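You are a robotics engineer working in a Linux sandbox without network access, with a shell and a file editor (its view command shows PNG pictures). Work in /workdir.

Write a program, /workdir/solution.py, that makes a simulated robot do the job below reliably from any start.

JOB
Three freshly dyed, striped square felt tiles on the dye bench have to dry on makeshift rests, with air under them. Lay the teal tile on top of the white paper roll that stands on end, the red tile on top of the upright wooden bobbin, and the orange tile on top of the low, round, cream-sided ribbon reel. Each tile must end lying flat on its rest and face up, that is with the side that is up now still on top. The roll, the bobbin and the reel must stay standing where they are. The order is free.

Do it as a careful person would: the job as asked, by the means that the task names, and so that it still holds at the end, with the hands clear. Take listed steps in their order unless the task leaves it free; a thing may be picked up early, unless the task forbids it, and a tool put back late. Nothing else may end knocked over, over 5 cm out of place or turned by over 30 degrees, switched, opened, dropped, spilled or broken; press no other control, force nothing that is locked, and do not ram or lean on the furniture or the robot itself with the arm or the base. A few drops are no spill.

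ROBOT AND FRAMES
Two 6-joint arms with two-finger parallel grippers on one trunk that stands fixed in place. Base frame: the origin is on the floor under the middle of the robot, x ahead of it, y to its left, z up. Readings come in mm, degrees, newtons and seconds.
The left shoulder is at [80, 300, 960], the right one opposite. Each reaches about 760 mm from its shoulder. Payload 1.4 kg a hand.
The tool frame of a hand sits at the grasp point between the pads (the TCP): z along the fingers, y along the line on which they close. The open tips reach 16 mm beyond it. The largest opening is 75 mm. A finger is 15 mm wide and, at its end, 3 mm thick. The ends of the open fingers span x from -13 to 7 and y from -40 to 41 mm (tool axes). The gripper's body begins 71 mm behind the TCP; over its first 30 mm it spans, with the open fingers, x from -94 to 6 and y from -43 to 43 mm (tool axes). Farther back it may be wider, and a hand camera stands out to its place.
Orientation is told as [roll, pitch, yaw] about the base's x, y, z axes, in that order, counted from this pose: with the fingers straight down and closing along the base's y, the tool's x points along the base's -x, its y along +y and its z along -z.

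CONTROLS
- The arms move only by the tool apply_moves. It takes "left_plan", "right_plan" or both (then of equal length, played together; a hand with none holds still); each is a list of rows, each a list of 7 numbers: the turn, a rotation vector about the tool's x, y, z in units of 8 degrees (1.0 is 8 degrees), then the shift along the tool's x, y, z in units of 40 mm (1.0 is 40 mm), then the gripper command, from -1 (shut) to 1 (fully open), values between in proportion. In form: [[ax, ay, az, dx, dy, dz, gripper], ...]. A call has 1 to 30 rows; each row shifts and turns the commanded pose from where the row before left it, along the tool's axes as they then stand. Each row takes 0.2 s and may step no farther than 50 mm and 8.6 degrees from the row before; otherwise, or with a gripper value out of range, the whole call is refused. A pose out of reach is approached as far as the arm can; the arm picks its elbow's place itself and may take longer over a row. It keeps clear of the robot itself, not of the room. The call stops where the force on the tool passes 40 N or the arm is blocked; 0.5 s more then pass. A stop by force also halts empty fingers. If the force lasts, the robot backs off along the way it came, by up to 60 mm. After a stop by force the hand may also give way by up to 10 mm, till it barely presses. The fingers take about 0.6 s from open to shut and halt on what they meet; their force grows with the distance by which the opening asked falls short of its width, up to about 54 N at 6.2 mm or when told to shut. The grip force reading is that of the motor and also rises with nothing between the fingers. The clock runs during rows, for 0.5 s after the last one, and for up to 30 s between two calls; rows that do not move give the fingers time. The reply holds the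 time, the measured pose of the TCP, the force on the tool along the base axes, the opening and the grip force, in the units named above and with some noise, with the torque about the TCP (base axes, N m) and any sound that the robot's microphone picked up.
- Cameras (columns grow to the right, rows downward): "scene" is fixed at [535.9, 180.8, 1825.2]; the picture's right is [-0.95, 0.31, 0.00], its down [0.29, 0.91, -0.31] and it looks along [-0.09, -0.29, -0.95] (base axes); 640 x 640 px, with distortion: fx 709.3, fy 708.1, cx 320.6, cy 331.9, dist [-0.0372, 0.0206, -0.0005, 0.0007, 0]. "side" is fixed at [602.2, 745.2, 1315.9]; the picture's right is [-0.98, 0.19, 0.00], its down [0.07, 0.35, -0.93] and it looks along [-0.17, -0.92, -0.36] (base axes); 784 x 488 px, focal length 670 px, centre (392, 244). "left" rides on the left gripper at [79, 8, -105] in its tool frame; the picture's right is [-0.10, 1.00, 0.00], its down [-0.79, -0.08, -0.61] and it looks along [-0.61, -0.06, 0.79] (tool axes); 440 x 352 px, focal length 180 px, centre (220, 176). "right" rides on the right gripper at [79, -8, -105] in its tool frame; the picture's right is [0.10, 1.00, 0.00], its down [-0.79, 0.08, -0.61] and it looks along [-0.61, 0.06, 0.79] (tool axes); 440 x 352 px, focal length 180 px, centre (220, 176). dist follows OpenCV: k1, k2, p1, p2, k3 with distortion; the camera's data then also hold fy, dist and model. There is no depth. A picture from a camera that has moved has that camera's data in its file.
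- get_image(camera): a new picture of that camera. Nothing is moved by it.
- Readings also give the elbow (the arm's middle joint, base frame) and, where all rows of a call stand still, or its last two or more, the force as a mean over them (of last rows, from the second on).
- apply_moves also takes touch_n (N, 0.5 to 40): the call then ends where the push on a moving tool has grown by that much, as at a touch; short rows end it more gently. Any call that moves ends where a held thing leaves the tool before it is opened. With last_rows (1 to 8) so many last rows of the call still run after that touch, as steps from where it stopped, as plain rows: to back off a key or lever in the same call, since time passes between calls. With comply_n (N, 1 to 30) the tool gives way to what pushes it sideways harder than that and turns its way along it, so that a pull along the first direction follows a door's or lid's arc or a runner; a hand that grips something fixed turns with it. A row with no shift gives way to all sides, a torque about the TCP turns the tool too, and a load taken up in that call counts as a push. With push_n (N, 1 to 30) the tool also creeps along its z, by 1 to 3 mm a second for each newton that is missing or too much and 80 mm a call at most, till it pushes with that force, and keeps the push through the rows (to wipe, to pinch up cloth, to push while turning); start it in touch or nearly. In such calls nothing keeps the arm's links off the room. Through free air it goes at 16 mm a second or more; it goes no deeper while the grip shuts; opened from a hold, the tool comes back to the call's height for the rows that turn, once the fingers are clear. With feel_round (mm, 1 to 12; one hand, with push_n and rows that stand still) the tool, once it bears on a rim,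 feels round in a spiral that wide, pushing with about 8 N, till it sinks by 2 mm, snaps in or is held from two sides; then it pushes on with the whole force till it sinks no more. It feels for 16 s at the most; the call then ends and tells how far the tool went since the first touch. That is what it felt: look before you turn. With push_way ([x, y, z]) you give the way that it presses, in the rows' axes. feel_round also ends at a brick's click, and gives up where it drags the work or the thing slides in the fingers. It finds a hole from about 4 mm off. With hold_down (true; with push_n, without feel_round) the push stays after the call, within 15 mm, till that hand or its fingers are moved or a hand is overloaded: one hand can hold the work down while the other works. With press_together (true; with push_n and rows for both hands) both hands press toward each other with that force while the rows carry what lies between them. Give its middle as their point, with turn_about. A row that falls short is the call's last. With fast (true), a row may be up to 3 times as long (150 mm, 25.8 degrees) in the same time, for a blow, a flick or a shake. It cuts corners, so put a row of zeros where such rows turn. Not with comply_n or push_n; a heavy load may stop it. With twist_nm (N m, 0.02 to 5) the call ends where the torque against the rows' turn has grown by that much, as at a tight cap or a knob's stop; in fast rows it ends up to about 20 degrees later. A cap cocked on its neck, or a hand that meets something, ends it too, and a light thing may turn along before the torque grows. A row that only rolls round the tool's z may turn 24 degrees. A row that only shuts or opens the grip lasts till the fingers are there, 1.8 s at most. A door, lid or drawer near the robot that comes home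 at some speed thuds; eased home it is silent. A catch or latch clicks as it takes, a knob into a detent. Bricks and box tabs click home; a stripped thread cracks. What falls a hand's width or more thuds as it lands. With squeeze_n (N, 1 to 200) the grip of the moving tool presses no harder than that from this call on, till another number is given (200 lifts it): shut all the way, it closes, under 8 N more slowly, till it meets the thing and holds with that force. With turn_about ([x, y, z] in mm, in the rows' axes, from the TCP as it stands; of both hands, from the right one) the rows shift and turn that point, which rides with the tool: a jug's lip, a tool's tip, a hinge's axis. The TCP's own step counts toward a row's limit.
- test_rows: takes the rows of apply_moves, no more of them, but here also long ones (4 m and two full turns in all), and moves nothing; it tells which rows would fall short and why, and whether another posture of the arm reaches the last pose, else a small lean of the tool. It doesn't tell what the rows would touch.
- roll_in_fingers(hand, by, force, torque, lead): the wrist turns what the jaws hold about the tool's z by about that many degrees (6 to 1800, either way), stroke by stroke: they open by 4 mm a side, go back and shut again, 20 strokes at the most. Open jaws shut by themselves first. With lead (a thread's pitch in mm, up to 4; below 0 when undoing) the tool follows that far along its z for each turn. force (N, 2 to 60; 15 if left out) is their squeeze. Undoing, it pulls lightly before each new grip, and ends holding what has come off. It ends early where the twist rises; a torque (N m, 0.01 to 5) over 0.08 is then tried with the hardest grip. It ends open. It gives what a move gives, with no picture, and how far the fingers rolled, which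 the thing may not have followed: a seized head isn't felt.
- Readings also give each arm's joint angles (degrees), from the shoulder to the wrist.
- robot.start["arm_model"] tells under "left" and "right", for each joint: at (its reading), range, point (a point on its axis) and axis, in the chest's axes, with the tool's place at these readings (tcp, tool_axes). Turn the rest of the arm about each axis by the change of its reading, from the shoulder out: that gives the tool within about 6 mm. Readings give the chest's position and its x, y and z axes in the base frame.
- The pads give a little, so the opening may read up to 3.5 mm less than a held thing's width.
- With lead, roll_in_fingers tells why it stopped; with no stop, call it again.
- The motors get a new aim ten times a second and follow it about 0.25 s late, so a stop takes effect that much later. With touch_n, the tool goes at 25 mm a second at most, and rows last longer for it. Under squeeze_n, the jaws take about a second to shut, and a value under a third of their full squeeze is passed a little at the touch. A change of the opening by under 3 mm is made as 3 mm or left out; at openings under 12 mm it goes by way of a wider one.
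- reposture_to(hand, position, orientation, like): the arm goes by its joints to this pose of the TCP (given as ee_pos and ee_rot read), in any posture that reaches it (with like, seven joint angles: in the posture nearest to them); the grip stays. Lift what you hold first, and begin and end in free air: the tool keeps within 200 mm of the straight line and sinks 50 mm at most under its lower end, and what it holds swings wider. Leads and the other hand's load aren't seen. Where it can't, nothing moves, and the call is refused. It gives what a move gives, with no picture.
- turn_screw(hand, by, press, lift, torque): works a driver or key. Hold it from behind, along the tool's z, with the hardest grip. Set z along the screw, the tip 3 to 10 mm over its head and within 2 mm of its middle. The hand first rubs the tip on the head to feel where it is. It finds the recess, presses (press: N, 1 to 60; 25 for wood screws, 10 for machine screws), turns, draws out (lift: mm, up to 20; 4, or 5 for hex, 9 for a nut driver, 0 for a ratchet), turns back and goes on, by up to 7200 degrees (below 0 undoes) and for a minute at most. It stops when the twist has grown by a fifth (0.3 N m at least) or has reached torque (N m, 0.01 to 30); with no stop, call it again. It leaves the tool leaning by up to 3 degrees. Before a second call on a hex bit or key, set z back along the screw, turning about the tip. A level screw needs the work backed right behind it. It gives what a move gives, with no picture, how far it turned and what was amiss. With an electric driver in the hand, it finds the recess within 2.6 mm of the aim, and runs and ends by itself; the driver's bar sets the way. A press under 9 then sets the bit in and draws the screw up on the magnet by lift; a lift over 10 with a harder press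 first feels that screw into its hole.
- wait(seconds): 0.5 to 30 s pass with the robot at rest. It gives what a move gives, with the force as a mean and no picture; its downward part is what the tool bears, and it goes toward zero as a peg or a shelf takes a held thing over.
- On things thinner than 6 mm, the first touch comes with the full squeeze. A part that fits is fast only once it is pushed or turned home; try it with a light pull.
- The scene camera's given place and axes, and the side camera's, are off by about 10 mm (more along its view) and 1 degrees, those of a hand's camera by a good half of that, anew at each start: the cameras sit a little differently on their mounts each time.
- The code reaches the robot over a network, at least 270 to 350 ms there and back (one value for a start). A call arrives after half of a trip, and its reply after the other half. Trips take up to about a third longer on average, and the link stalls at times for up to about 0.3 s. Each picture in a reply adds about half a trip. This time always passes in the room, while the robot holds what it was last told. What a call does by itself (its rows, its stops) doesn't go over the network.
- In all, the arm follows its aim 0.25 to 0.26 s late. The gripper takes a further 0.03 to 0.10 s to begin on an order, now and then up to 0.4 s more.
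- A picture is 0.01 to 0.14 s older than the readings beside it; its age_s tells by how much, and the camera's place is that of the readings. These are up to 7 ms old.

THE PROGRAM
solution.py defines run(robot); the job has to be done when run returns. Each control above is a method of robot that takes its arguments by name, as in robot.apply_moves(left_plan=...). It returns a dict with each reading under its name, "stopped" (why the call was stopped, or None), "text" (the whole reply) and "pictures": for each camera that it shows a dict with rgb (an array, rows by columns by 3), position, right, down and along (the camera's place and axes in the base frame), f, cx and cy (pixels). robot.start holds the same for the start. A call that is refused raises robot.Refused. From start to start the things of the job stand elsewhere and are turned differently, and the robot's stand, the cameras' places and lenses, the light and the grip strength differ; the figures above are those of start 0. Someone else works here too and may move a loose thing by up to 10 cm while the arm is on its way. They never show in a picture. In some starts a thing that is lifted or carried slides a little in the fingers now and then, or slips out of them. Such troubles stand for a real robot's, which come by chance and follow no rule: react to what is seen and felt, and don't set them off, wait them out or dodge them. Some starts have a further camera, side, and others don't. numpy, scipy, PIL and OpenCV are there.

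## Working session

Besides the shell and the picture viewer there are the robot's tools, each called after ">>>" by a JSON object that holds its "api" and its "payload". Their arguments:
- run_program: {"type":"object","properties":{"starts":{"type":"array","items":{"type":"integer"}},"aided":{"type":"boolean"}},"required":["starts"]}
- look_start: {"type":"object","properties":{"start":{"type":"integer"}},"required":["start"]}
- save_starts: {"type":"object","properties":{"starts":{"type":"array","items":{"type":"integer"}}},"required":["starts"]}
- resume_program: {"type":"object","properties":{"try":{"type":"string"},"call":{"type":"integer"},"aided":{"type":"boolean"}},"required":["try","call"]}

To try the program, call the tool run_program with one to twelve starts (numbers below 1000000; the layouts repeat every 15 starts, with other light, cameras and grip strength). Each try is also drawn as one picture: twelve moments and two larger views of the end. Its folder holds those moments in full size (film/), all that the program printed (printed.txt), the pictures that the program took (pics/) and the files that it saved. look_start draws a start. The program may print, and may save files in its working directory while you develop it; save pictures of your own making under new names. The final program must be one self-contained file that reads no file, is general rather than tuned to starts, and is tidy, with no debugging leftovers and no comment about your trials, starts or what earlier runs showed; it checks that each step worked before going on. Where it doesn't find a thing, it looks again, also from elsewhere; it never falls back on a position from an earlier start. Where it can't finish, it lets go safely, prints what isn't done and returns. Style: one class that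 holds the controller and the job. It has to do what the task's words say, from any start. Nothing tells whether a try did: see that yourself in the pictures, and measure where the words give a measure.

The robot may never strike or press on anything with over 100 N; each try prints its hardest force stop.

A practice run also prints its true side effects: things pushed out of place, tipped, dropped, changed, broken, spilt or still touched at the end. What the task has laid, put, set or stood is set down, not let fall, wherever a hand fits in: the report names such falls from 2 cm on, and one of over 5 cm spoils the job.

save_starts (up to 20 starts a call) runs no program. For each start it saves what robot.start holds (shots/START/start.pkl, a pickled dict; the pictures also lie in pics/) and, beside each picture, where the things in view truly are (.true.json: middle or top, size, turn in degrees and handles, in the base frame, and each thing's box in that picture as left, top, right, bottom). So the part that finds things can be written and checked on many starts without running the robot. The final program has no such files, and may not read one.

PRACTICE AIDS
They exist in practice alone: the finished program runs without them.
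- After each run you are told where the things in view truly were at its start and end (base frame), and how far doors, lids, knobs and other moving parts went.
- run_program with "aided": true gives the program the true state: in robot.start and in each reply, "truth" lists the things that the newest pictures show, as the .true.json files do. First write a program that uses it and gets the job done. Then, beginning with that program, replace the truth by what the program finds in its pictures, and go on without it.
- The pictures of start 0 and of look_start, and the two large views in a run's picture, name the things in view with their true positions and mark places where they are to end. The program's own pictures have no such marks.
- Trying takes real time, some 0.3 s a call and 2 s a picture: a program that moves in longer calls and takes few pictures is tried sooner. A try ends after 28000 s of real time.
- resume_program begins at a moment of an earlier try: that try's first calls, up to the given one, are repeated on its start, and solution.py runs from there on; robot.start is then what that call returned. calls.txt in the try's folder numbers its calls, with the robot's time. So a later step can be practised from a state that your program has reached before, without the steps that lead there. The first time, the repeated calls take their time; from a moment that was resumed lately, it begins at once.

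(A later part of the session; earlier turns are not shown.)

>>> {"api": "run_program", "payload": {"starts": [212,213,214,1001,2003,3007,4519,7778,12346,54321,99990,500008]}}

```text
start 212: the program ran to its end; ended at 365 s after 164 calls; force stops 0; side effects: none; picture: runs/027_start212/film.png
truly, at the start (base frame, mm): felted coaster middle [496.0, -209.0, 883.0], turned 106.0 degrees; spare till roll middle [645.0, -142.0, 905.0], turned 133.0 degrees; felted coaster middle [431.0, 13.0, 883.0], turned 172.0 degrees; wooden bobbin middle [596.0, -43.0, 915.0], turned 99.0 degrees; felted coaster middle [439.0, 196.0, 883.0], turned -51.0 degrees; ribbon reel middle [689.0, 180.0, 893.0], turned 130.0 degrees; wool skein middle [460.0, 500.0, 900.0], turned 90.0 degrees; sponge middle [470.0, -500.0, 896.0]; wool skein middle [525.0, 500.0, 900.0], turned 90.0 degrees; indigo vat start key middle [606.0, 325.0, 929.0], slid to -0.0 (shut 0.0, open 6.0); dye bench undyed drawer middle [580.0, 350.0, 743.0], slid to 0.0 (shut 0.0, open 328.0); drying cabinet door middle [587.0, -375.0, 1093.0], turned to 0.0 degrees (shut 0.0, open 105.0); indigo vat power switch middle [605.0, 520.0, 929.0], turned to -12.0 degrees (shut -12.0, open 12.0); dye bench indigo drawer middle [580.0, 350.0, 618.0], slid to 0.0 (shut 0.0, open 328.0); drying cabinet power switch middle [597.0, -580.0, 1024.0], turned to -12.0 degrees (shut -12.0, open 12.0); indigo vat middle [720.0, 420.0, 965.0], turned -90.0 degrees
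truly, at the end (base frame, mm): felted coaster middle [643.0, -139.0, 933.0], turned 91.0 degrees; spare till roll middle [645.0, -142.0, 905.0], turned 133.0 degrees; felted coaster middle [595.0, -43.0, 953.0], turned 118.0 degrees; wooden bobbin middle [596.0, -43.0, 915.0], turned 99.0 degrees; felted coaster middle [687.0, 181.0, 909.0], turned -78.0 degrees; ribbon reel middle [689.0, 180.0, 893.0], turned 130.0 degrees; wool skein middle [460.0, 500.0, 900.0], turned 90.0 degrees; sponge middle [470.0, -500.0, 896.0]; wool skein middle [525.0, 500.0, 900.0], turned 90.0 degrees; drying cabinet door middle [587.0, -375.0, 1093.0], turned to 0.0 degrees (shut 0.0, open 105.0); indigo vat start key middle [606.0, 325.0, 929.0], slid to -0.0 (shut 0.0, open 6.0)
truly, parts that move: indigo vat start key slides from 0 (shut) to 6 (open) mm: -0 at the start, -0 to -0 on the way, -0 at the end; dye bench undyed drawer slides from 0 (shut) to 328 (open) mm: 0 at the start, 0 to 0 on the way, 0 at the end; drying cabinet door turns from 0 (shut) to 105 (open) degrees: 0 at the start, 0 to 0 on the way, 0 at the end; indigo vat power switch turns from -12 (shut) to 12 (open) degrees: -12 at the start, -12 to -12 on the way, -12 at the end; dye bench indigo drawer slides from 0 (shut) to 328 (open) mm: 0 at the start, 0 to 0 on the way, 0 at the end; drying cabinet power switch turns from -12 (shut) to 12 (open) degrees: -12 at the start, -12 to -12 on the way, -12 at the end; drying cabinet start key slides from 0 (shut) to 6 (open) mm: -0 at the start, -0 to -0 on the way, -0 at the end; indigo vat lid turns from 0 (shut) to 95 (open) degrees: -0 at the start, -0 to -0 on the way, -0 at the end

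start 213: the program ran to its end; ended at 369 s after 158 calls; force stops 0; side effects: none; picture: runs/027_start213/film.png
truly, at the start (base frame, mm): felted coaster middle [472.0, -304.0, 883.0], turned 57.0 degrees; spare till roll middle [685.0, -118.0, 905.0], turned -164.0 degrees; felted coaster middle [476.0, -36.0, 883.0], turned -145.0 degrees; wooden bobbin middle [589.0, -162.0, 915.0], turned -22.0 degrees; felted coaster middle [460.0, 248.0, 883.0], turned -131.0 degrees; ribbon reel middle [635.0, 76.0, 893.0], turned 12.0 degrees; wool skein middle [460.0, 450.0, 900.0], turned 90.0 degrees; wool skein middle [525.0, 450.0, 900.0], turned 90.0 degrees; sponge middle [470.0, -550.0, 896.0]; indigo vat start key middle [606.0, 275.0, 929.0], slid to -0.0 (shut 0.0, open 6.0); dye bench undyed drawer middle [580.0, 300.0, 743.0], slid to 0.0 (shut 0.0, open 328.0); indigo vat power switch middle [605.0, 470.0, 929.0], turned to -12.0 degrees (shut -12.0, open 12.0); drying cabinet door middle [587.0, -425.0, 1093.0], turned to 0.0 degrees (shut 0.0, open 105.0); dye bench indigo drawer middle [580.0, 300.0, 618.0], slid to 0.0 (shut 0.0, open 328.0); indigo vat middle [720.0, 370.0, 965.0], turned -90.0 degrees
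truly, at the end (base frame, mm): felted coaster middle [683.0, -118.0, 933.0], turned 21.0 degrees; spare till roll middle [685.0, -118.0, 905.0], turned -164.0 degrees; felted coaster middle [589.0, -165.0, 953.0], turned -159.0 degrees; wooden bobbin middle [589.0, -162.0, 915.0], turned -22.0 degrees; felted coaster middle [632.0, 74.0, 909.0], turned -128.0 degrees; ribbon reel middle [635.0, 76.0, 893.0], turned 12.0 degrees; wool skein middle [460.0, 450.0, 900.0], turned 90.0 degrees; sponge middle [470.0, -550.0, 896.0]; wool skein middle [525.0, 450.0, 900.0], turned 90.0 degrees; drying cabinet door middle [587.0, -425.0, 1093.0], turned to 0.0 degrees (shut 0.0, open 105.0); indigo vat start key middle [606.0, 275.0, 929.0], slid to -0.0 (shut 0.0, open 6.0)
truly, parts that move: indigo vat start key slides from 0 (shut) to 6 (open) mm: -0 at the start, -0 to -0 on the way, -0 at the end; dye bench undyed drawer slides from 0 (shut) to 328 (open) mm: 0 at the start, 0 to 0 on the way, 0 at the end; indigo vat power switch turns from -12 (shut) to 12 (open) degrees: -12 at the start, -12 to -12 on the way, -12 at the end; drying cabinet door turns from 0 (shut) to 105 (open) degrees: 0 at the start, 0 to 0 on the way, 0 at the end; dye bench indigo drawer slides from 0 (shut) to 328 (open) mm: 0 at the start, 0 to 0 on the way, 0 at the end; drying cabinet power switch turns from -12 (shut) to 12 (open) degrees: -12 at the start, -12 to -12 on the way, -12 at the end; indigo vat lid turns from 0 (shut) to 95 (open) degrees: -0 at the start, -0 to -0 on the way, -0 at the end; dye bench cochineal drawer slides from 0 (shut) to 328 (open) mm: 0 at the start, 0 to 0 on the way, 0 at the end

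start 214: the program ran to its end; ended at 333 s after 156 calls; force stops 0; side effects: none; picture: runs/027_start214/film.png
truly, at the start (base frame, mm): felted coaster middle [458.0, -266.0, 883.0], turned 169.0 degrees; spare till roll middle [591.0, -154.0, 905.0], turned 36.0 degrees; felted coaster middle [436.0, -100.0, 883.0], turned 160.0 degrees; wooden bobbin middle [640.0, -5.0, 915.0], turned -138.0 degrees; felted coaster middle [481.0, 254.0, 883.0], turned -102.0 degrees; ribbon reel middle [622.0, 89.0, 893.0], turned -179.0 degrees; wool skein middle [460.0, 500.0, 900.0], turned 90.0 degrees; sponge middle [470.0, -500.0, 896.0]; wool skein middle [525.0, 500.0, 900.0], turned 90.0 degrees; indigo vat start key middle [606.0, 325.0, 929.0], slid to -0.0 (shut 0.0, open 6.0); dye bench undyed drawer middle [580.0, 350.0, 743.0], slid to 0.0 (shut 0.0, open 328.0); drying cabinet door middle [587.0, -375.0, 1093.0], turned to 0.0 degrees (shut 0.0, open 105.0); indigo vat power switch middle [605.0, 520.0, 929.0], turned to -12.0 degrees (shut -12.0, open 12.0); dye bench indigo drawer middle [580.0, 350.0, 618.0], slid to 0.0 (shut 0.0, open 328.0); indigo vat middle [720.0, 420.0, 965.0], turned -90.0 degrees
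truly, at the end (base frame, mm): felted coaster middle [590.0, -150.0, 933.0], turned -171.0 degrees; spare till roll middle [591.0, -154.0, 905.0], turned 36.0 degrees; felted coaster middle [641.0, -5.0, 953.0], turned 173.0 degrees; wooden bobbin middle [640.0, -5.0, 915.0], turned -138.0 degrees; felted coaster middle [621.0, 90.0, 909.0], turned -168.0 degrees; ribbon reel middle [622.0, 89.0, 893.0], turned -179.0 degrees; wool skein middle [460.0, 500.0, 900.0], turned 90.0 degrees; sponge middle [470.0, -500.0, 896.0]; drying cabinet door middle [587.0, -375.0, 1093.0], turned to 0.0 degrees (shut 0.0, open 105.0); indigo vat start key middle [606.0, 325.0, 929.0], slid to -0.0 (shut 0.0, open 6.0)
truly, parts that move: indigo vat start key slides from 0 (shut) to 6 (open) mm: -0 at the start, -0 to -0 on the way, -0 at the end; dye bench undyed drawer slides from 0 (shut) to 328 (open) mm: 0 at the start, 0 to 0 on the way, 0 at the end; drying cabinet door turns from 0 (shut) to 105 (open) degrees: 0 at the start, 0 to 0 on the way, 0 at the end; indigo vat power switch turns from -12 (shut) to 12 (open) degrees: -12 at the start, -12 to -12 on the way, -12 at the end; dye bench indigo drawer slides from 0 (shut) to 328 (open) mm: 0 at the start, 0 to 0 on the way, 0 at the end; indigo vat lid turns from 0 (shut) to 95 (open) degrees: -0 at the start, -0 to -0 on the way, -0 at the end; drying cabinet start key slides from 0 (shut) to 6 (open) mm: -0 at the start, -0 to -0 on the way, -0 at the end; drying cabinet power switch turns from -12 (shut) to 12 (open) degrees: -12 at the start, -12 to -12 on the way, -12 at the end

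start 1001: the program ran to its end; ended at 337 s after 160 calls; force stops 0; side effects: none; picture: runs/027_start1001/film.png
truly, at the start (base frame, mm): felted coaster middle [416.0, -280.0, 883.0], turned 15.0 degrees; spare till roll middle [569.0, -176.0, 905.0], turned -145.0 degrees; felted coaster middle [389.0, -30.0, 883.0], turned 100.0 degrees; wooden bobbin middle [588.0, -57.0, 915.0], turned 179.0 degrees; felted coaster middle [373.0, 160.0, 883.0], turned 91.0 degrees; ribbon reel middle [629.0, 127.0, 893.0], turned 149.0 degrees; wool skein middle [410.0, 450.0, 900.0], turned 90.0 degrees; wool skein middle [475.0, 450.0, 900.0], turned 90.0 degrees; indigo vat start key middle [556.0, 275.0, 929.0], slid to -0.0 (shut 0.0, open 6.0); dye bench undyed drawer middle [530.0, 300.0, 743.0], slid to 0.0 (shut 0.0, open 328.0); sponge middle [420.0, -550.0, 896.0]; indigo vat power switch middle [555.0, 470.0, 929.0], turned to -12.0 degrees (shut -12.0, open 12.0); drying cabinet door middle [537.0, -425.0, 1093.0], turned to 0.0 degrees (shut 0.0, open 105.0); dye bench indigo drawer middle [530.0, 300.0, 618.0], slid to 0.0 (shut 0.0, open 328.0); indigo vat middle [670.0, 370.0, 965.0], turned -90.0 degrees; indigo vat lid middle [699.0, 370.0, 1057.0], turned to -0.0 degrees (shut 0.0, open 95.0)
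truly, at the end (base frame, mm): felted coaster middle [569.0, -175.0, 933.0], turned 93.0 degrees; spare till roll middle [569.0, -176.0, 905.0], turned -146.0 degrees; felted coaster middle [588.0, -55.0, 953.0], turned 107.0 degrees; wooden bobbin middle [588.0, -57.0, 915.0], turned 179.0 degrees; felted coaster middle [630.0, 126.0, 909.0], turned 78.0 degrees; wool skein middle [410.0, 450.0, 900.0], turned 90.0 degrees; wool skein middle [475.0, 450.0, 900.0], turned 90.0 degrees; sponge middle [420.0, -550.0, 896.0]; drying cabinet door middle [537.0, -425.0, 1093.0], turned to 0.0 degrees (shut 0.0, open 105.0); indigo vat start key middle [556.0, 275.0, 929.0], slid to -0.0 (shut 0.0, open 6.0); dye bench undyed drawer middle [530.0, 300.0, 743.0], slid to 0.0 (shut 0.0, open 328.0)
truly, parts that move: indigo vat start key slides from 0 (shut) to 6 (open) mm: -0 at the start, -0 to -0 on the way, -0 at the end; dye bench undyed drawer slides from 0 (shut) to 328 (open) mm: 0 at the start, 0 to 0 on the way, 0 at the end; indigo vat power switch turns from -12 (shut) to 12 (open) degrees: -12 at the start, -12 to -12 on the way, -12 at the end; drying cabinet door turns from 0 (shut) to 105 (open) degrees: 0 at the start, 0 to 0 on the way, 0 at the end; dye bench indigo drawer slides from 0 (shut) to 328 (open) mm: 0 at the start, 0 to 0 on the way, 0 at the end; indigo vat lid turns from 0 (shut) to 95 (open) degrees: -0 at the start, -0 to -0 on the way, -0 at the end; drying cabinet start key slides from 0 (shut) to 6 (open) mm: -0 at the start, -0 to -0 on the way, -0 at the end; drying cabinet power switch turns from -12 (shut) to 12 (open) degrees: -12 at the start, -12 to -12 on the way, -12 at the end

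start 2003: the program ran to its end; ended at 353 s after 151 calls; force stops 0; side effects: none; picture: runs/027_start2003/film.png
truly, at the start (base frame, mm): felted coaster middle [439.0, -290.0, 883.0], turned -71.0 degrees; spare till roll middle [633.0, -178.0, 905.0], turned -108.0 degrees; felted coaster middle [479.0, -73.0, 883.0], turned 51.0 degrees; wooden bobbin middle [596.0, -25.0, 915.0], turned 178.0 degrees; felted coaster middle [392.0, 259.0, 883.0], turned -179.0 degrees; ribbon reel middle [641.0, 102.0, 893.0], turned 45.0 degrees; sponge middle [420.0, -550.0, 896.0]; wool skein middle [410.0, 450.0, 900.0], turned 90.0 degrees; wool skein middle [475.0, 450.0, 900.0], turned 90.0 degrees; indigo vat start key middle [556.0, 275.0, 929.0], slid to -0.0 (shut 0.0, open 6.0); dye bench undyed drawer middle [530.0, 300.0, 743.0], slid to 0.0 (shut 0.0, open 328.0); indigo vat power switch middle [555.0, 470.0, 929.0], turned to -12.0 degrees (shut -12.0, open 12.0); dye bench indigo drawer middle [530.0, 300.0, 618.0], slid to 0.0 (shut 0.0, open 328.0); drying cabinet door middle [537.0, -425.0, 1093.0], turned to 0.0 degrees (shut 0.0, open 105.0); indigo vat middle [670.0, 370.0, 965.0], turned -90.0 degrees; indigo vat lid middle [699.0, 370.0, 1057.0], turned to -0.0 degrees (shut 0.0, open 95.0)
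truly, at the end (base frame, mm): felted coaster middle [633.0, -175.0, 933.0], turned -105.0 degrees; spare till roll middle [633.0, -178.0, 905.0], turned -108.0 degrees; felted coaster middle [596.0, -25.0, 953.0], turned 77.0 degrees; wooden bobbin middle [596.0, -25.0, 915.0], turned 178.0 degrees; felted coaster middle [639.0, 102.0, 909.0], turned 129.0 degrees; ribbon reel middle [641.0, 102.0, 893.0], turned 45.0 degrees; wool skein middle [410.0, 450.0, 900.0], turned 90.0 degrees; wool skein middle [475.0, 450.0, 900.0], turned 90.0 degrees; sponge middle [420.0, -550.0, 896.0]; drying cabinet door middle [537.0, -425.0, 1093.0], turned to 0.0 degrees (shut 0.0, open 105.0); indigo vat start key middle [556.0, 275.0, 929.0], slid to -0.0 (shut 0.0, open 6.0); indigo vat power switch middle [555.0, 470.0, 929.0], turned to -12.0 degrees (shut -12.0, open 12.0); dye bench undyed drawer middle [530.0, 300.0, 743.0], slid to 0.0 (shut 0.0, open 328.0)
truly, parts that move: indigo vat start key slides from 0 (shut) to 6 (open) mm: -0 at the start, -0 to -0 on the way, -0 at the end; dye bench undyed drawer slides from 0 (shut) to 328 (open) mm: 0 at the start, 0 to 0 on the way, 0 at the end; indigo vat power switch turns from -12 (shut) to 12 (open) degrees: -12 at the start, -12 to -12 on the way, -12 at the end; dye bench indigo drawer slides from 0 (shut) to 328 (open) mm: 0 at the start, 0 to 0 on the way, 0 at the end; drying cabinet door turns from 0 (shut) to 105 (open) degrees: 0 at the start, 0 to 0 on the way, 0 at the end; indigo vat lid turns from 0 (shut) to 95 (open) degrees: -0 at the start, -0 to -0 on the way, -0 at the end

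start 3007: the program ran to its end; ended at 381 s after 169 calls; force stops 0; side effects: none; picture: runs/027_start3007/film.png
truly, at the start (base frame, mm): felted coaster middle [447.0, -214.0, 883.0], turned -176.0 degrees; spare till roll middle [570.0, -100.0, 905.0], turned -78.0 degrees; felted coaster middle [434.0, -26.0, 883.0], turned 27.0 degrees; wooden bobbin middle [613.0, -15.0, 915.0], turned 171.0 degrees; felted coaster middle [499.0, 150.0, 883.0], turned 144.0 degrees; ribbon reel middle [666.0, 188.0, 893.0], turned -169.0 degrees; sponge middle [470.0, -450.0, 896.0]; wool skein middle [460.0, 550.0, 900.0], turned 90.0 degrees; indigo vat start key middle [606.0, 375.0, 929.0], slid to -0.0 (shut 0.0, open 6.0); dye bench undyed drawer middle [580.0, 400.0, 743.0], slid to 0.0 (shut 0.0, open 328.0); wool skein middle [525.0, 550.0, 900.0], turned 90.0 degrees; drying cabinet door middle [587.0, -325.0, 1093.0], turned to 0.0 degrees (shut 0.0, open 105.0); dye bench indigo drawer middle [580.0, 400.0, 618.0], slid to 0.0 (shut 0.0, open 328.0); drying cabinet power switch middle [597.0, -530.0, 1024.0], turned to -12.0 degrees (shut -12.0, open 12.0); drying cabinet start key middle [596.0, -530.0, 1080.0], slid to -0.0 (shut 0.0, open 6.0)
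truly, at the end (base frame, mm): felted coaster middle [572.0, -101.0, 933.0], turned -88.0 degrees; spare till roll middle [570.0, -100.0, 905.0], turned -79.0 degrees; felted coaster middle [612.0, -18.0, 953.0], turned 21.0 degrees; wooden bobbin middle [613.0, -15.0, 915.0], turned 171.0 degrees; felted coaster middle [664.0, 189.0, 909.0], turned 133.0 degrees; ribbon reel middle [666.0, 188.0, 893.0], turned -169.0 degrees; sponge middle [470.0, -450.0, 896.0]; wool skein middle [460.0, 550.0, 900.0], turned 90.0 degrees; wool skein middle [525.0, 550.0, 900.0], turned 90.0 degrees; drying cabinet door middle [587.0, -325.0, 1093.0], turned to 0.0 degrees (shut 0.0, open 105.0); indigo vat start key middle [606.0, 375.0, 929.0], slid to -0.0 (shut 0.0, open 6.0); drying cabinet power switch middle [597.0, -530.0, 1024.0], turned to -12.0 degrees (shut -12.0, open 12.0)
truly, parts that move: indigo vat start key slides from 0 (shut) to 6 (open) mm: -0 at the start, -0 to -0 on the way, -0 at the end; dye bench undyed drawer slides from 0 (shut) to 328 (open) mm: 0 at the start, 0 to 0 on the way, 0 at the end; drying cabinet door turns from 0 (shut) to 105 (open) degrees: 0 at the start, 0 to 0 on the way, 0 at the end; dye bench indigo drawer slides from 0 (shut) to 328 (open) mm: 0 at the start, 0 to 0 on the way, 0 at the end; drying cabinet power switch turns from -12 (shut) to 12 (open) degrees: -12 at the start, -12 to -12 on the way, -12 at the end; drying cabinet start key slides from 0 (shut) to 6 (open) mm: -0 at the start, -0 to -0 on the way, -0 at the end; indigo vat power switch turns from -12 (shut) to 12 (open) degrees: -12 at the start, -12 to -12 on the way, -12 at the end; indigo vat lid turns from 0 (shut) to 95 (open) degrees: -0 at the start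, -0 to -0 on the way, -0 at the end

start 4519: the program ran to its end; ended at 342 s after 155 calls; force stops 0; side effects: none; picture: runs/027_start4519/film.png
truly, at the start (base frame, mm): felted coaster middle [458.0, -266.0, 883.0], turned 169.0 degrees; spare till roll middle [591.0, -154.0, 905.0], turned 36.0 degrees; felted coaster middle [436.0, -100.0, 883.0], turned 160.0 degrees; wooden bobbin middle [640.0, -5.0, 915.0], turned -138.0 degrees; felted coaster middle [481.0, 254.0, 883.0], turned -102.0 degrees; ribbon reel middle [622.0, 89.0, 893.0], turned -179.0 degrees; wool skein middle [460.0, 500.0, 900.0], turned 90.0 degrees; sponge middle [470.0, -500.0, 896.0]; wool skein middle [525.0, 500.0, 900.0], turned 90.0 degrees; indigo vat start key middle [606.0, 325.0, 929.0], slid to -0.0 (shut 0.0, open 6.0); dye bench undyed drawer middle [580.0, 350.0, 743.0], slid to 0.0 (shut 0.0, open 328.0); drying cabinet door middle [587.0, -375.0, 1093.0], turned to 0.0 degrees (shut 0.0, open 105.0); indigo vat power switch middle [605.0, 520.0, 929.0], turned to -12.0 degrees (shut -12.0, open 12.0); dye bench indigo drawer middle [580.0, 350.0, 618.0], slid to 0.0 (shut 0.0, open 328.0); indigo vat middle [720.0, 420.0, 965.0], turned -90.0 degrees
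truly, at the end (base frame, mm): felted coaster middle [590.0, -145.0, 933.0], turned 112.0 degrees; spare till roll middle [591.0, -154.0, 905.0], turned 36.0 degrees; felted coaster middle [639.0, -5.0, 953.0], turned 166.0 degrees; wooden bobbin middle [640.0, -5.0, 915.0], turned -138.0 degrees; felted coaster middle [623.0, 90.0, 909.0], turned -168.0 degrees; ribbon reel middle [622.0, 89.0, 893.0], turned -179.0 degrees; wool skein middle [460.0, 500.0, 900.0], turned 90.0 degrees; sponge middle [470.0, -500.0, 896.0]; wool skein middle [525.0, 500.0, 900.0], turned 90.0 degrees; drying cabinet door middle [587.0, -375.0, 1093.0], turned to 0.0 degrees (shut 0.0, open 105.0); indigo vat start key middle [606.0, 325.0, 929.0], slid to -0.0 (shut 0.0, open 6.0)
truly, parts that move: indigo vat start key slides from 0 (shut) to 6 (open) mm: -0 at the start, -0 to -0 on the way, -0 at the end; dye bench undyed drawer slides from 0 (shut) to 328 (open) mm: 0 at the start, 0 to 0 on the way, 0 at the end; drying cabinet door turns from 0 (shut) to 105 (open) degrees: 0 at the start, 0 to 0 on the way, 0 at the end; indigo vat power switch turns from -12 (shut) to 12 (open) degrees: -12 at the start, -12 to -12 on the way, -12 at the end; dye bench indigo drawer slides from 0 (shut) to 328 (open) mm: 0 at the start, 0 to 0 on the way, 0 at the end; indigo vat lid turns from 0 (shut) to 95 (open) degrees: -0 at the start, -0 to -0 on the way, -0 at the end; drying cabinet start key slides from 0 (shut) to 6 (open) mm: -0 at the start, -0 to -0 on the way, -0 at the end; drying cabinet power switch turns from -12 (shut) to 12 (open) degrees: -12 at the start, -12 to -12 on the way, -12 at the end

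start 7778: the program ran to its end; ended at 364 s after 156 calls; force stops 0; side effects: none; picture: runs/027_start7778/film.png
truly, at the start (base frame, mm): felted coaster middle [439.0, -290.0, 883.0], turned -71.0 degrees; spare till roll middle [633.0, -178.0, 905.0], turned -108.0 degrees; felted coaster middle [479.0, -73.0, 883.0], turned 51.0 degrees; wooden bobbin middle [596.0, -25.0, 915.0], turned 178.0 degrees; felted coaster middle [392.0, 259.0, 883.0], turned -179.0 degrees; ribbon reel middle [641.0, 102.0, 893.0], turned 45.0 degrees; sponge middle [420.0, -550.0, 896.0]; wool skein middle [410.0, 450.0, 900.0], turned 90.0 degrees; wool skein middle [475.0, 450.0, 900.0], turned 90.0 degrees; indigo vat start key middle [556.0, 275.0, 929.0], slid to -0.0 (shut 0.0, open 6.0); dye bench undyed drawer middle [530.0, 300.0, 743.0], slid to 0.0 (shut 0.0, open 328.0); indigo vat power switch middle [555.0, 470.0, 929.0], turned to -12.0 degrees (shut -12.0, open 12.0); dye bench indigo drawer middle [530.0, 300.0, 618.0], slid to 0.0 (shut 0.0, open 328.0); drying cabinet door middle [537.0, -425.0, 1093.0], turned to 0.0 degrees (shut 0.0, open 105.0); indigo vat middle [670.0, 370.0, 965.0], turned -90.0 degrees; indigo vat lid middle [699.0, 370.0, 1057.0], turned to -0.0 degrees (shut 0.0, open 95.0)
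truly, at the end (base frame, mm): felted coaster middle [632.0, -175.0, 933.0], turned -108.0 degrees; spare till roll middle [633.0, -178.0, 905.0], turned -108.0 degrees; felted coaster middle [596.0, -25.0, 953.0], turned 83.0 degrees; wooden bobbin middle [596.0, -25.0, 915.0], turned 178.0 degrees; felted coaster middle [641.0, 102.0, 909.0], turned 129.0 degrees; wool skein middle [410.0, 450.0, 900.0], turned 90.0 degrees; wool skein middle [475.0, 450.0, 900.0], turned 90.0 degrees; sponge middle [420.0, -550.0, 896.0]; drying cabinet door middle [537.0, -425.0, 1093.0], turned to 0.0 degrees (shut 0.0, open 105.0); indigo vat start key middle [556.0, 275.0, 929.0], slid to -0.0 (shut 0.0, open 6.0); indigo vat power switch middle [555.0, 470.0, 929.0], turned to -12.0 degrees (shut -12.0, open 12.0); dye bench undyed drawer middle [530.0, 300.0, 743.0], slid to 0.0 (shut 0.0, open 328.0)
truly, parts that move: indigo vat start key slides from 0 (shut) to 6 (open) mm: -0 at the start, -0 to -0 on the way, -0 at the end; dye bench undyed drawer slides from 0 (shut) to 328 (open) mm: 0 at the start, 0 to 0 on the way, 0 at the end; indigo vat power switch turns from -12 (shut) to 12 (open) degrees: -12 at the start, -12 to -12 on the way, -12 at the end; dye bench indigo drawer slides from 0 (shut) to 328 (open) mm: 0 at the start, 0 to 0 on the way, 0 at the end; drying cabinet door turns from 0 (shut) to 105 (open) degrees: 0 at the start, 0 to 0 on the way, 0 at the end; indigo vat lid turns from 0 (shut) to 95 (open) degrees: -0 at the start, -0 to -0 on the way, -0 at the end

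start 12346: the program ran to its end; ended at 361 s after 161 calls; force stops 0; side effects: none; picture: runs/027_start12346/film.png
truly, at the start (base frame, mm): felted coaster middle [506.0, -342.0, 883.0], turned -35.0 degrees; spare till roll middle [678.0, -84.0, 905.0], turned 15.0 degrees; felted coaster middle [442.0, -34.0, 883.0], turned -140.0 degrees; wooden bobbin middle [615.0, 50.0, 915.0], turned 131.0 degrees; felted coaster middle [465.0, 167.0, 883.0], turned 57.0 degrees; ribbon reel middle [640.0, 159.0, 893.0], turned -59.0 degrees; sponge middle [470.0, -550.0, 896.0]; wool skein middle [460.0, 450.0, 900.0], turned 90.0 degrees; wool skein middle [525.0, 450.0, 900.0], turned 90.0 degrees; indigo vat start key middle [606.0, 275.0, 929.0], slid to -0.0 (shut 0.0, open 6.0); dye bench undyed drawer middle [580.0, 300.0, 743.0], slid to 0.0 (shut 0.0, open 328.0); indigo vat power switch middle [605.0, 470.0, 929.0], turned to -12.0 degrees (shut -12.0, open 12.0); drying cabinet door middle [587.0, -425.0, 1093.0], turned to 0.0 degrees (shut 0.0, open 105.0); dye bench indigo drawer middle [580.0, 300.0, 618.0], slid to 0.0 (shut 0.0, open 328.0); indigo vat middle [720.0, 370.0, 965.0], turned -90.0 degrees
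truly, at the end (base frame, mm): felted coaster middle [677.0, -86.0, 933.0], turned 6.0 degrees; spare till roll middle [678.0, -84.0, 905.0], turned 15.0 degrees; felted coaster middle [615.0, 50.0, 953.0], turned -84.0 degrees; wooden bobbin middle [615.0, 50.0, 915.0], turned 131.0 degrees; felted coaster middle [636.0, 156.0, 909.0], turned 10.0 degrees; ribbon reel middle [640.0, 159.0, 893.0], turned -58.0 degrees; wool skein middle [460.0, 450.0, 900.0], turned 90.0 degrees; sponge middle [470.0, -550.0, 896.0]; wool skein middle [525.0, 450.0, 900.0], turned 90.0 degrees; drying cabinet door middle [587.0, -425.0, 1093.0], turned to 0.0 degrees (shut 0.0, open 105.0); indigo vat start key middle [606.0, 275.0, 929.0], slid to -0.0 (shut 0.0, open 6.0); indigo vat power switch middle [605.0, 470.0, 929.0], turned to -12.0 degrees (shut -12.0, open 12.0)
truly, parts that move: indigo vat start key slides from 0 (shut) to 6 (open) mm: -0 at the start, -0 to -0 on the way, -0 at the end; dye bench undyed drawer slides from 0 (shut) to 328 (open) mm: 0 at the start, 0 to 0 on the way, 0 at the end; indigo vat power switch turns from -12 (shut) to 12 (open) degrees: -12 at the start, -12 to -12 on the way, -12 at the end; drying cabinet door turns from 0 (shut) to 105 (open) degrees: 0 at the start, 0 to 0 on the way, 0 at the end; dye bench indigo drawer slides from 0 (shut) to 328 (open) mm: 0 at the start, 0 to 0 on the way, 0 at the end; indigo vat lid turns from 0 (shut) to 95 (open) degrees: -0 at the start, -0 to -0 on the way, -0 at the end; drying cabinet power switch turns from -12 (shut) to 12 (open) degrees: -12 at the start, -12 to -12 on the way, -12 at the end; drying cabinet start key slides from 0 (shut) to 6 (open) mm: -0 at the start, -0 to -0 on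 the way, -0 at the end

start 54321: the program ran to its end; ended at 369 s after 162 calls; force stops 0; side effects: none; picture: runs/027_start54321/film.png
truly, at the start (base frame, mm): felted coaster middle [450.0, -312.0, 883.0], turned -104.0 degrees; spare till roll middle [674.0, -224.0, 905.0], turned -80.0 degrees; felted coaster middle [534.0, -137.0, 883.0], turned 115.0 degrees; wooden bobbin middle [592.0, -260.0, 915.0], turned 178.0 degrees; felted coaster middle [473.0, 157.0, 883.0], turned -173.0 degrees; ribbon reel middle [706.0, -20.0, 893.0], turned -15.0 degrees; wool skein middle [460.0, 350.0, 900.0], turned 90.0 degrees; sponge middle [470.0, -650.0, 896.0]; wool skein middle [525.0, 350.0, 900.0], turned 90.0 degrees; indigo vat power switch middle [605.0, 370.0, 929.0], turned to -12.0 degrees (shut -12.0, open 12.0); dye bench undyed drawer middle [580.0, 200.0, 743.0], slid to 0.0 (shut 0.0, open 328.0); indigo vat start key middle [606.0, 175.0, 929.0], slid to -0.0 (shut 0.0, open 6.0); drying cabinet door middle [587.0, -525.0, 1093.0], turned to 0.0 degrees (shut 0.0, open 105.0); dye bench indigo drawer middle [580.0, 200.0, 618.0], slid to 0.0 (shut 0.0, open 328.0); indigo vat middle [720.0, 270.0, 965.0], turned -90.0 degrees
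truly, at the end (base frame, mm): felted coaster middle [675.0, -223.0, 933.0], turned -154.0 degrees; spare till roll middle [674.0, -224.0, 905.0], turned -80.0 degrees; felted coaster middle [593.0, -259.0, 953.0], turned 111.0 degrees; wooden bobbin middle [592.0, -260.0, 915.0], turned 178.0 degrees; felted coaster middle [703.0, -21.0, 909.0], turned 106.0 degrees; ribbon reel middle [706.0, -20.0, 893.0], turned -15.0 degrees; wool skein middle [460.0, 350.0, 900.0], turned 90.0 degrees; wool skein middle [525.0, 350.0, 900.0], turned 90.0 degrees; indigo vat power switch middle [605.0, 370.0, 929.0], turned to -12.0 degrees (shut -12.0, open 12.0); sponge middle [470.0, -650.0, 896.0]; drying cabinet door middle [587.0, -525.0, 1093.0], turned to 0.0 degrees (shut 0.0, open 105.0)
truly, parts that move: indigo vat power switch turns from -12 (shut) to 12 (open) degrees: -12 at the start, -12 to -12 on the way, -12 at the end; dye bench undyed drawer slides from 0 (shut) to 328 (open) mm: 0 at the start, 0 to 0 on the way, 0 at the end; indigo vat start key slides from 0 (shut) to 6 (open) mm: -0 at the start, -0 to -0 on the way, -0 at the end; drying cabinet door turns from 0 (shut) to 105 (open) degrees: 0 at the start, 0 to 0 on the way, 0 at the end; dye bench indigo drawer slides from 0 (shut) to 328 (open) mm: 0 at the start, 0 to 0 on the way, 0 at the end; indigo vat lid turns from 0 (shut) to 95 (open) degrees: -0 at the start, -0 to -0 on the way, -0 at the end; dye bench cochineal drawer slides from 0 (shut) to 328 (open) mm: 0 at the start, 0 to 0 on the way, 0 at the end

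start 99990: the program ran to its end; ended at 342 s after 160 calls; force stops 0; side effects: none; picture: runs/027_start99990/film.png
truly, at the start (base frame, mm): felted coaster middle [450.0, -217.0, 883.0], turned -99.0 degrees; spare till roll middle [693.0, -109.0, 905.0], turned 25.0 degrees; felted coaster middle [437.0, -53.0, 883.0], turned -100.0 degrees; wooden bobbin middle [613.0, -121.0, 915.0], turned -160.0 degrees; felted coaster middle [443.0, 116.0, 883.0], turned 133.0 degrees; ribbon reel middle [594.0, 90.0, 893.0], turned -145.0 degrees; wool skein middle [460.0, 450.0, 900.0], turned 90.0 degrees; wool skein middle [525.0, 450.0, 900.0], turned 90.0 degrees; sponge middle [470.0, -550.0, 896.0]; indigo vat start key middle [606.0, 275.0, 929.0], slid to -0.0 (shut 0.0, open 6.0); dye bench undyed drawer middle [580.0, 300.0, 743.0], slid to 0.0 (shut 0.0, open 328.0); indigo vat power switch middle [605.0, 470.0, 929.0], turned to -12.0 degrees (shut -12.0, open 12.0); drying cabinet door middle [587.0, -425.0, 1093.0], turned to 0.0 degrees (shut 0.0, open 105.0); dye bench indigo drawer middle [580.0, 300.0, 618.0], slid to 0.0 (shut 0.0, open 328.0); indigo vat middle [720.0, 370.0, 965.0], turned -90.0 degrees
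truly, at the end (base frame, mm): felted coaster middle [694.0, -103.0, 933.0], turned -166.0 degrees; spare till roll middle [693.0, -109.0, 905.0], turned 25.0 degrees; felted coaster middle [616.0, -119.0, 953.0], turned -173.0 degrees; wooden bobbin middle [613.0, -121.0, 915.0], turned -160.0 degrees; felted coaster middle [593.0, 87.0, 909.0], turned 142.0 degrees; ribbon reel middle [594.0, 90.0, 893.0], turned -145.0 degrees; wool skein middle [460.0, 450.0, 900.0], turned 90.0 degrees; sponge middle [470.0, -550.0, 896.0]; wool skein middle [525.0, 450.0, 900.0], turned 90.0 degrees; drying cabinet door middle [587.0, -425.0, 1093.0], turned to 0.0 degrees (shut 0.0, open 105.0); indigo vat start key middle [606.0, 275.0, 929.0], slid to -0.0 (shut 0.0, open 6.0); indigo vat power switch middle [605.0, 470.0, 929.0], turned to -12.0 degrees (shut -12.0, open 12.0)
truly, parts that move: indigo vat start key slides from 0 (shut) to 6 (open) mm: -0 at the start, -0 to -0 on the way, -0 at the end; dye bench undyed drawer slides from 0 (shut) to 328 (open) mm: 0 at the start, 0 to 0 on the way, 0 at the end; indigo vat power switch turns from -12 (shut) to 12 (open) degrees: -12 at the start, -12 to -12 on the way, -12 at the end; drying cabinet door turns from 0 (shut) to 105 (open) degrees: 0 at the start, 0 to 0 on the way, 0 at the end; dye bench indigo drawer slides from 0 (shut) to 328 (open) mm: 0 at the start, 0 to 0 on the way, 0 at the end; indigo vat lid turns from 0 (shut) to 95 (open) degrees: -0 at the start, -0 to -0 on the way, -0 at the end

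start 500008: the program ran to its end; ended at 394 s after 167 calls; force stops 0; side effects: none; picture: runs/027_start500008/film.png
truly, at the start (base frame, mm): felted coaster middle [427.0, -244.0, 883.0], turned -92.0 degrees; spare till roll middle [617.0, -147.0, 905.0], turned -39.0 degrees; felted coaster middle [493.0, -56.0, 883.0], turned -130.0 degrees; wooden bobbin middle [690.0, -155.0, 915.0], turned -96.0 degrees; felted coaster middle [471.0, 224.0, 883.0], turned -6.0 degrees; ribbon reel middle [686.0, 67.0, 893.0], turned 146.0 degrees; wool skein middle [460.0, 450.0, 900.0], turned 90.0 degrees; wool skein middle [525.0, 450.0, 900.0], turned 90.0 degrees; sponge middle [470.0, -550.0, 896.0]; indigo vat start key middle [606.0, 275.0, 929.0], slid to -0.0 (shut 0.0, open 6.0); dye bench undyed drawer middle [580.0, 300.0, 743.0], slid to 0.0 (shut 0.0, open 328.0); indigo vat power switch middle [605.0, 470.0, 929.0], turned to -12.0 degrees (shut -12.0, open 12.0); drying cabinet door middle [587.0, -425.0, 1093.0], turned to 0.0 degrees (shut 0.0, open 105.0); dye bench indigo drawer middle [580.0, 300.0, 618.0], slid to 0.0 (shut 0.0, open 328.0); indigo vat middle [720.0, 370.0, 965.0], turned -90.0 degrees
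truly, at the end (base frame, mm): felted coaster middle [607.0, -147.0, 933.0], turned -95.0 degrees; spare till roll middle [617.0, -147.0, 905.0], turned -39.0 degrees; felted coaster middle [693.0, -153.0, 953.0], turned 141.0 degrees; wooden bobbin middle [690.0, -155.0, 915.0], turned -96.0 degrees; felted coaster middle [686.0, 67.0, 909.0], turned -64.0 degrees; ribbon reel middle [686.0, 67.0, 893.0], turned 146.0 degrees; wool skein middle [460.0, 450.0, 900.0], turned 90.0 degrees; sponge middle [470.0, -550.0, 896.0]; wool skein middle [525.0, 450.0, 900.0], turned 90.0 degrees; drying cabinet door middle [587.0, -425.0, 1093.0], turned to 0.0 degrees (shut 0.0, open 105.0); indigo vat start key middle [606.0, 275.0, 929.0], slid to -0.0 (shut 0.0, open 6.0); indigo vat power switch middle [605.0, 470.0, 929.0], turned to -12.0 degrees (shut -12.0, open 12.0)
truly, parts that move: indigo vat start key slides from 0 (shut) to 6 (open) mm: -0 at the start, -0 to -0 on the way, -0 at the end; dye bench undyed drawer slides from 0 (shut) to 328 (open) mm: 0 at the start, 0 to 0 on the way, 0 at the end; indigo vat power switch turns from -12 (shut) to 12 (open) degrees: -12 at the start, -12 to -12 on the way, -12 at the end; drying cabinet door turns from 0 (shut) to 105 (open) degrees: 0 at the start, 0 to 0 on the way, 0 at the end; dye bench indigo drawer slides from 0 (shut) to 328 (open) mm: 0 at the start, 0 to 0 on the way, 0 at the end; indigo vat lid turns from 0 (shut) to 95 (open) degrees: -0 at the start, -0 to -0 on the way, -0 at the end
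```

```bash
cd /workdir && cmp solution.py core.py && cmp solution.py runs/027_start500008/solution.py && cmp solution.py runs/026_start200/solution.py && echo same; cat runs/02[67]_*/printed.txt | wc -c; grep -n -i "trial\|earlier\|debug\|truth\|layout\|TODO" solution.py; python - <<'EOF'
import cv2,glob,numpy as np
ims=[]
for d in sorted(glob.glob('/workdir/runs/02[67]_*')):
    im=cv2.resize(cv2.imread(sorted(glob.glob(d+'/film/11_*'))[0]),(260,260),interpolation=cv2.INTER_AREA)
    cv2.putText(im,d.split('start')[1],(3,16),0,.55,(0,255,255),2); ims.append(im)
cv2.imwrite('/workdir/v/ends.png',np.vstack([np.hstack(ims[i:i+6]) for i in range(0,24,6)]))
EOF
```

```text
same
0
```

View /workdir/v/ends.png

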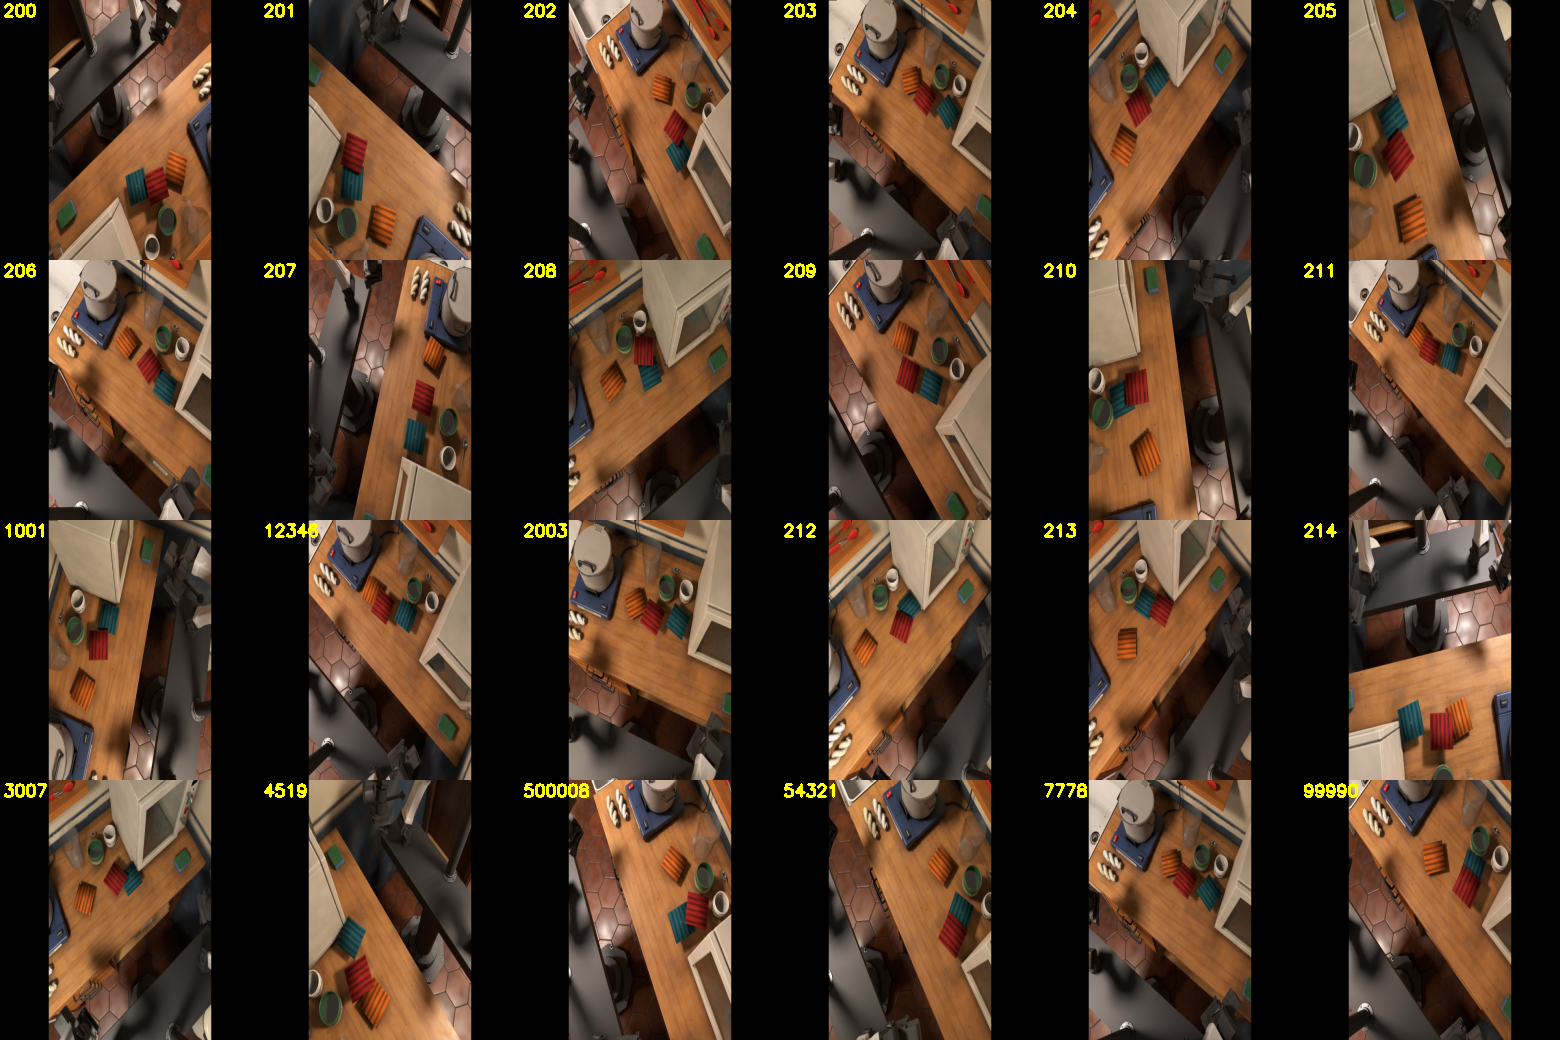

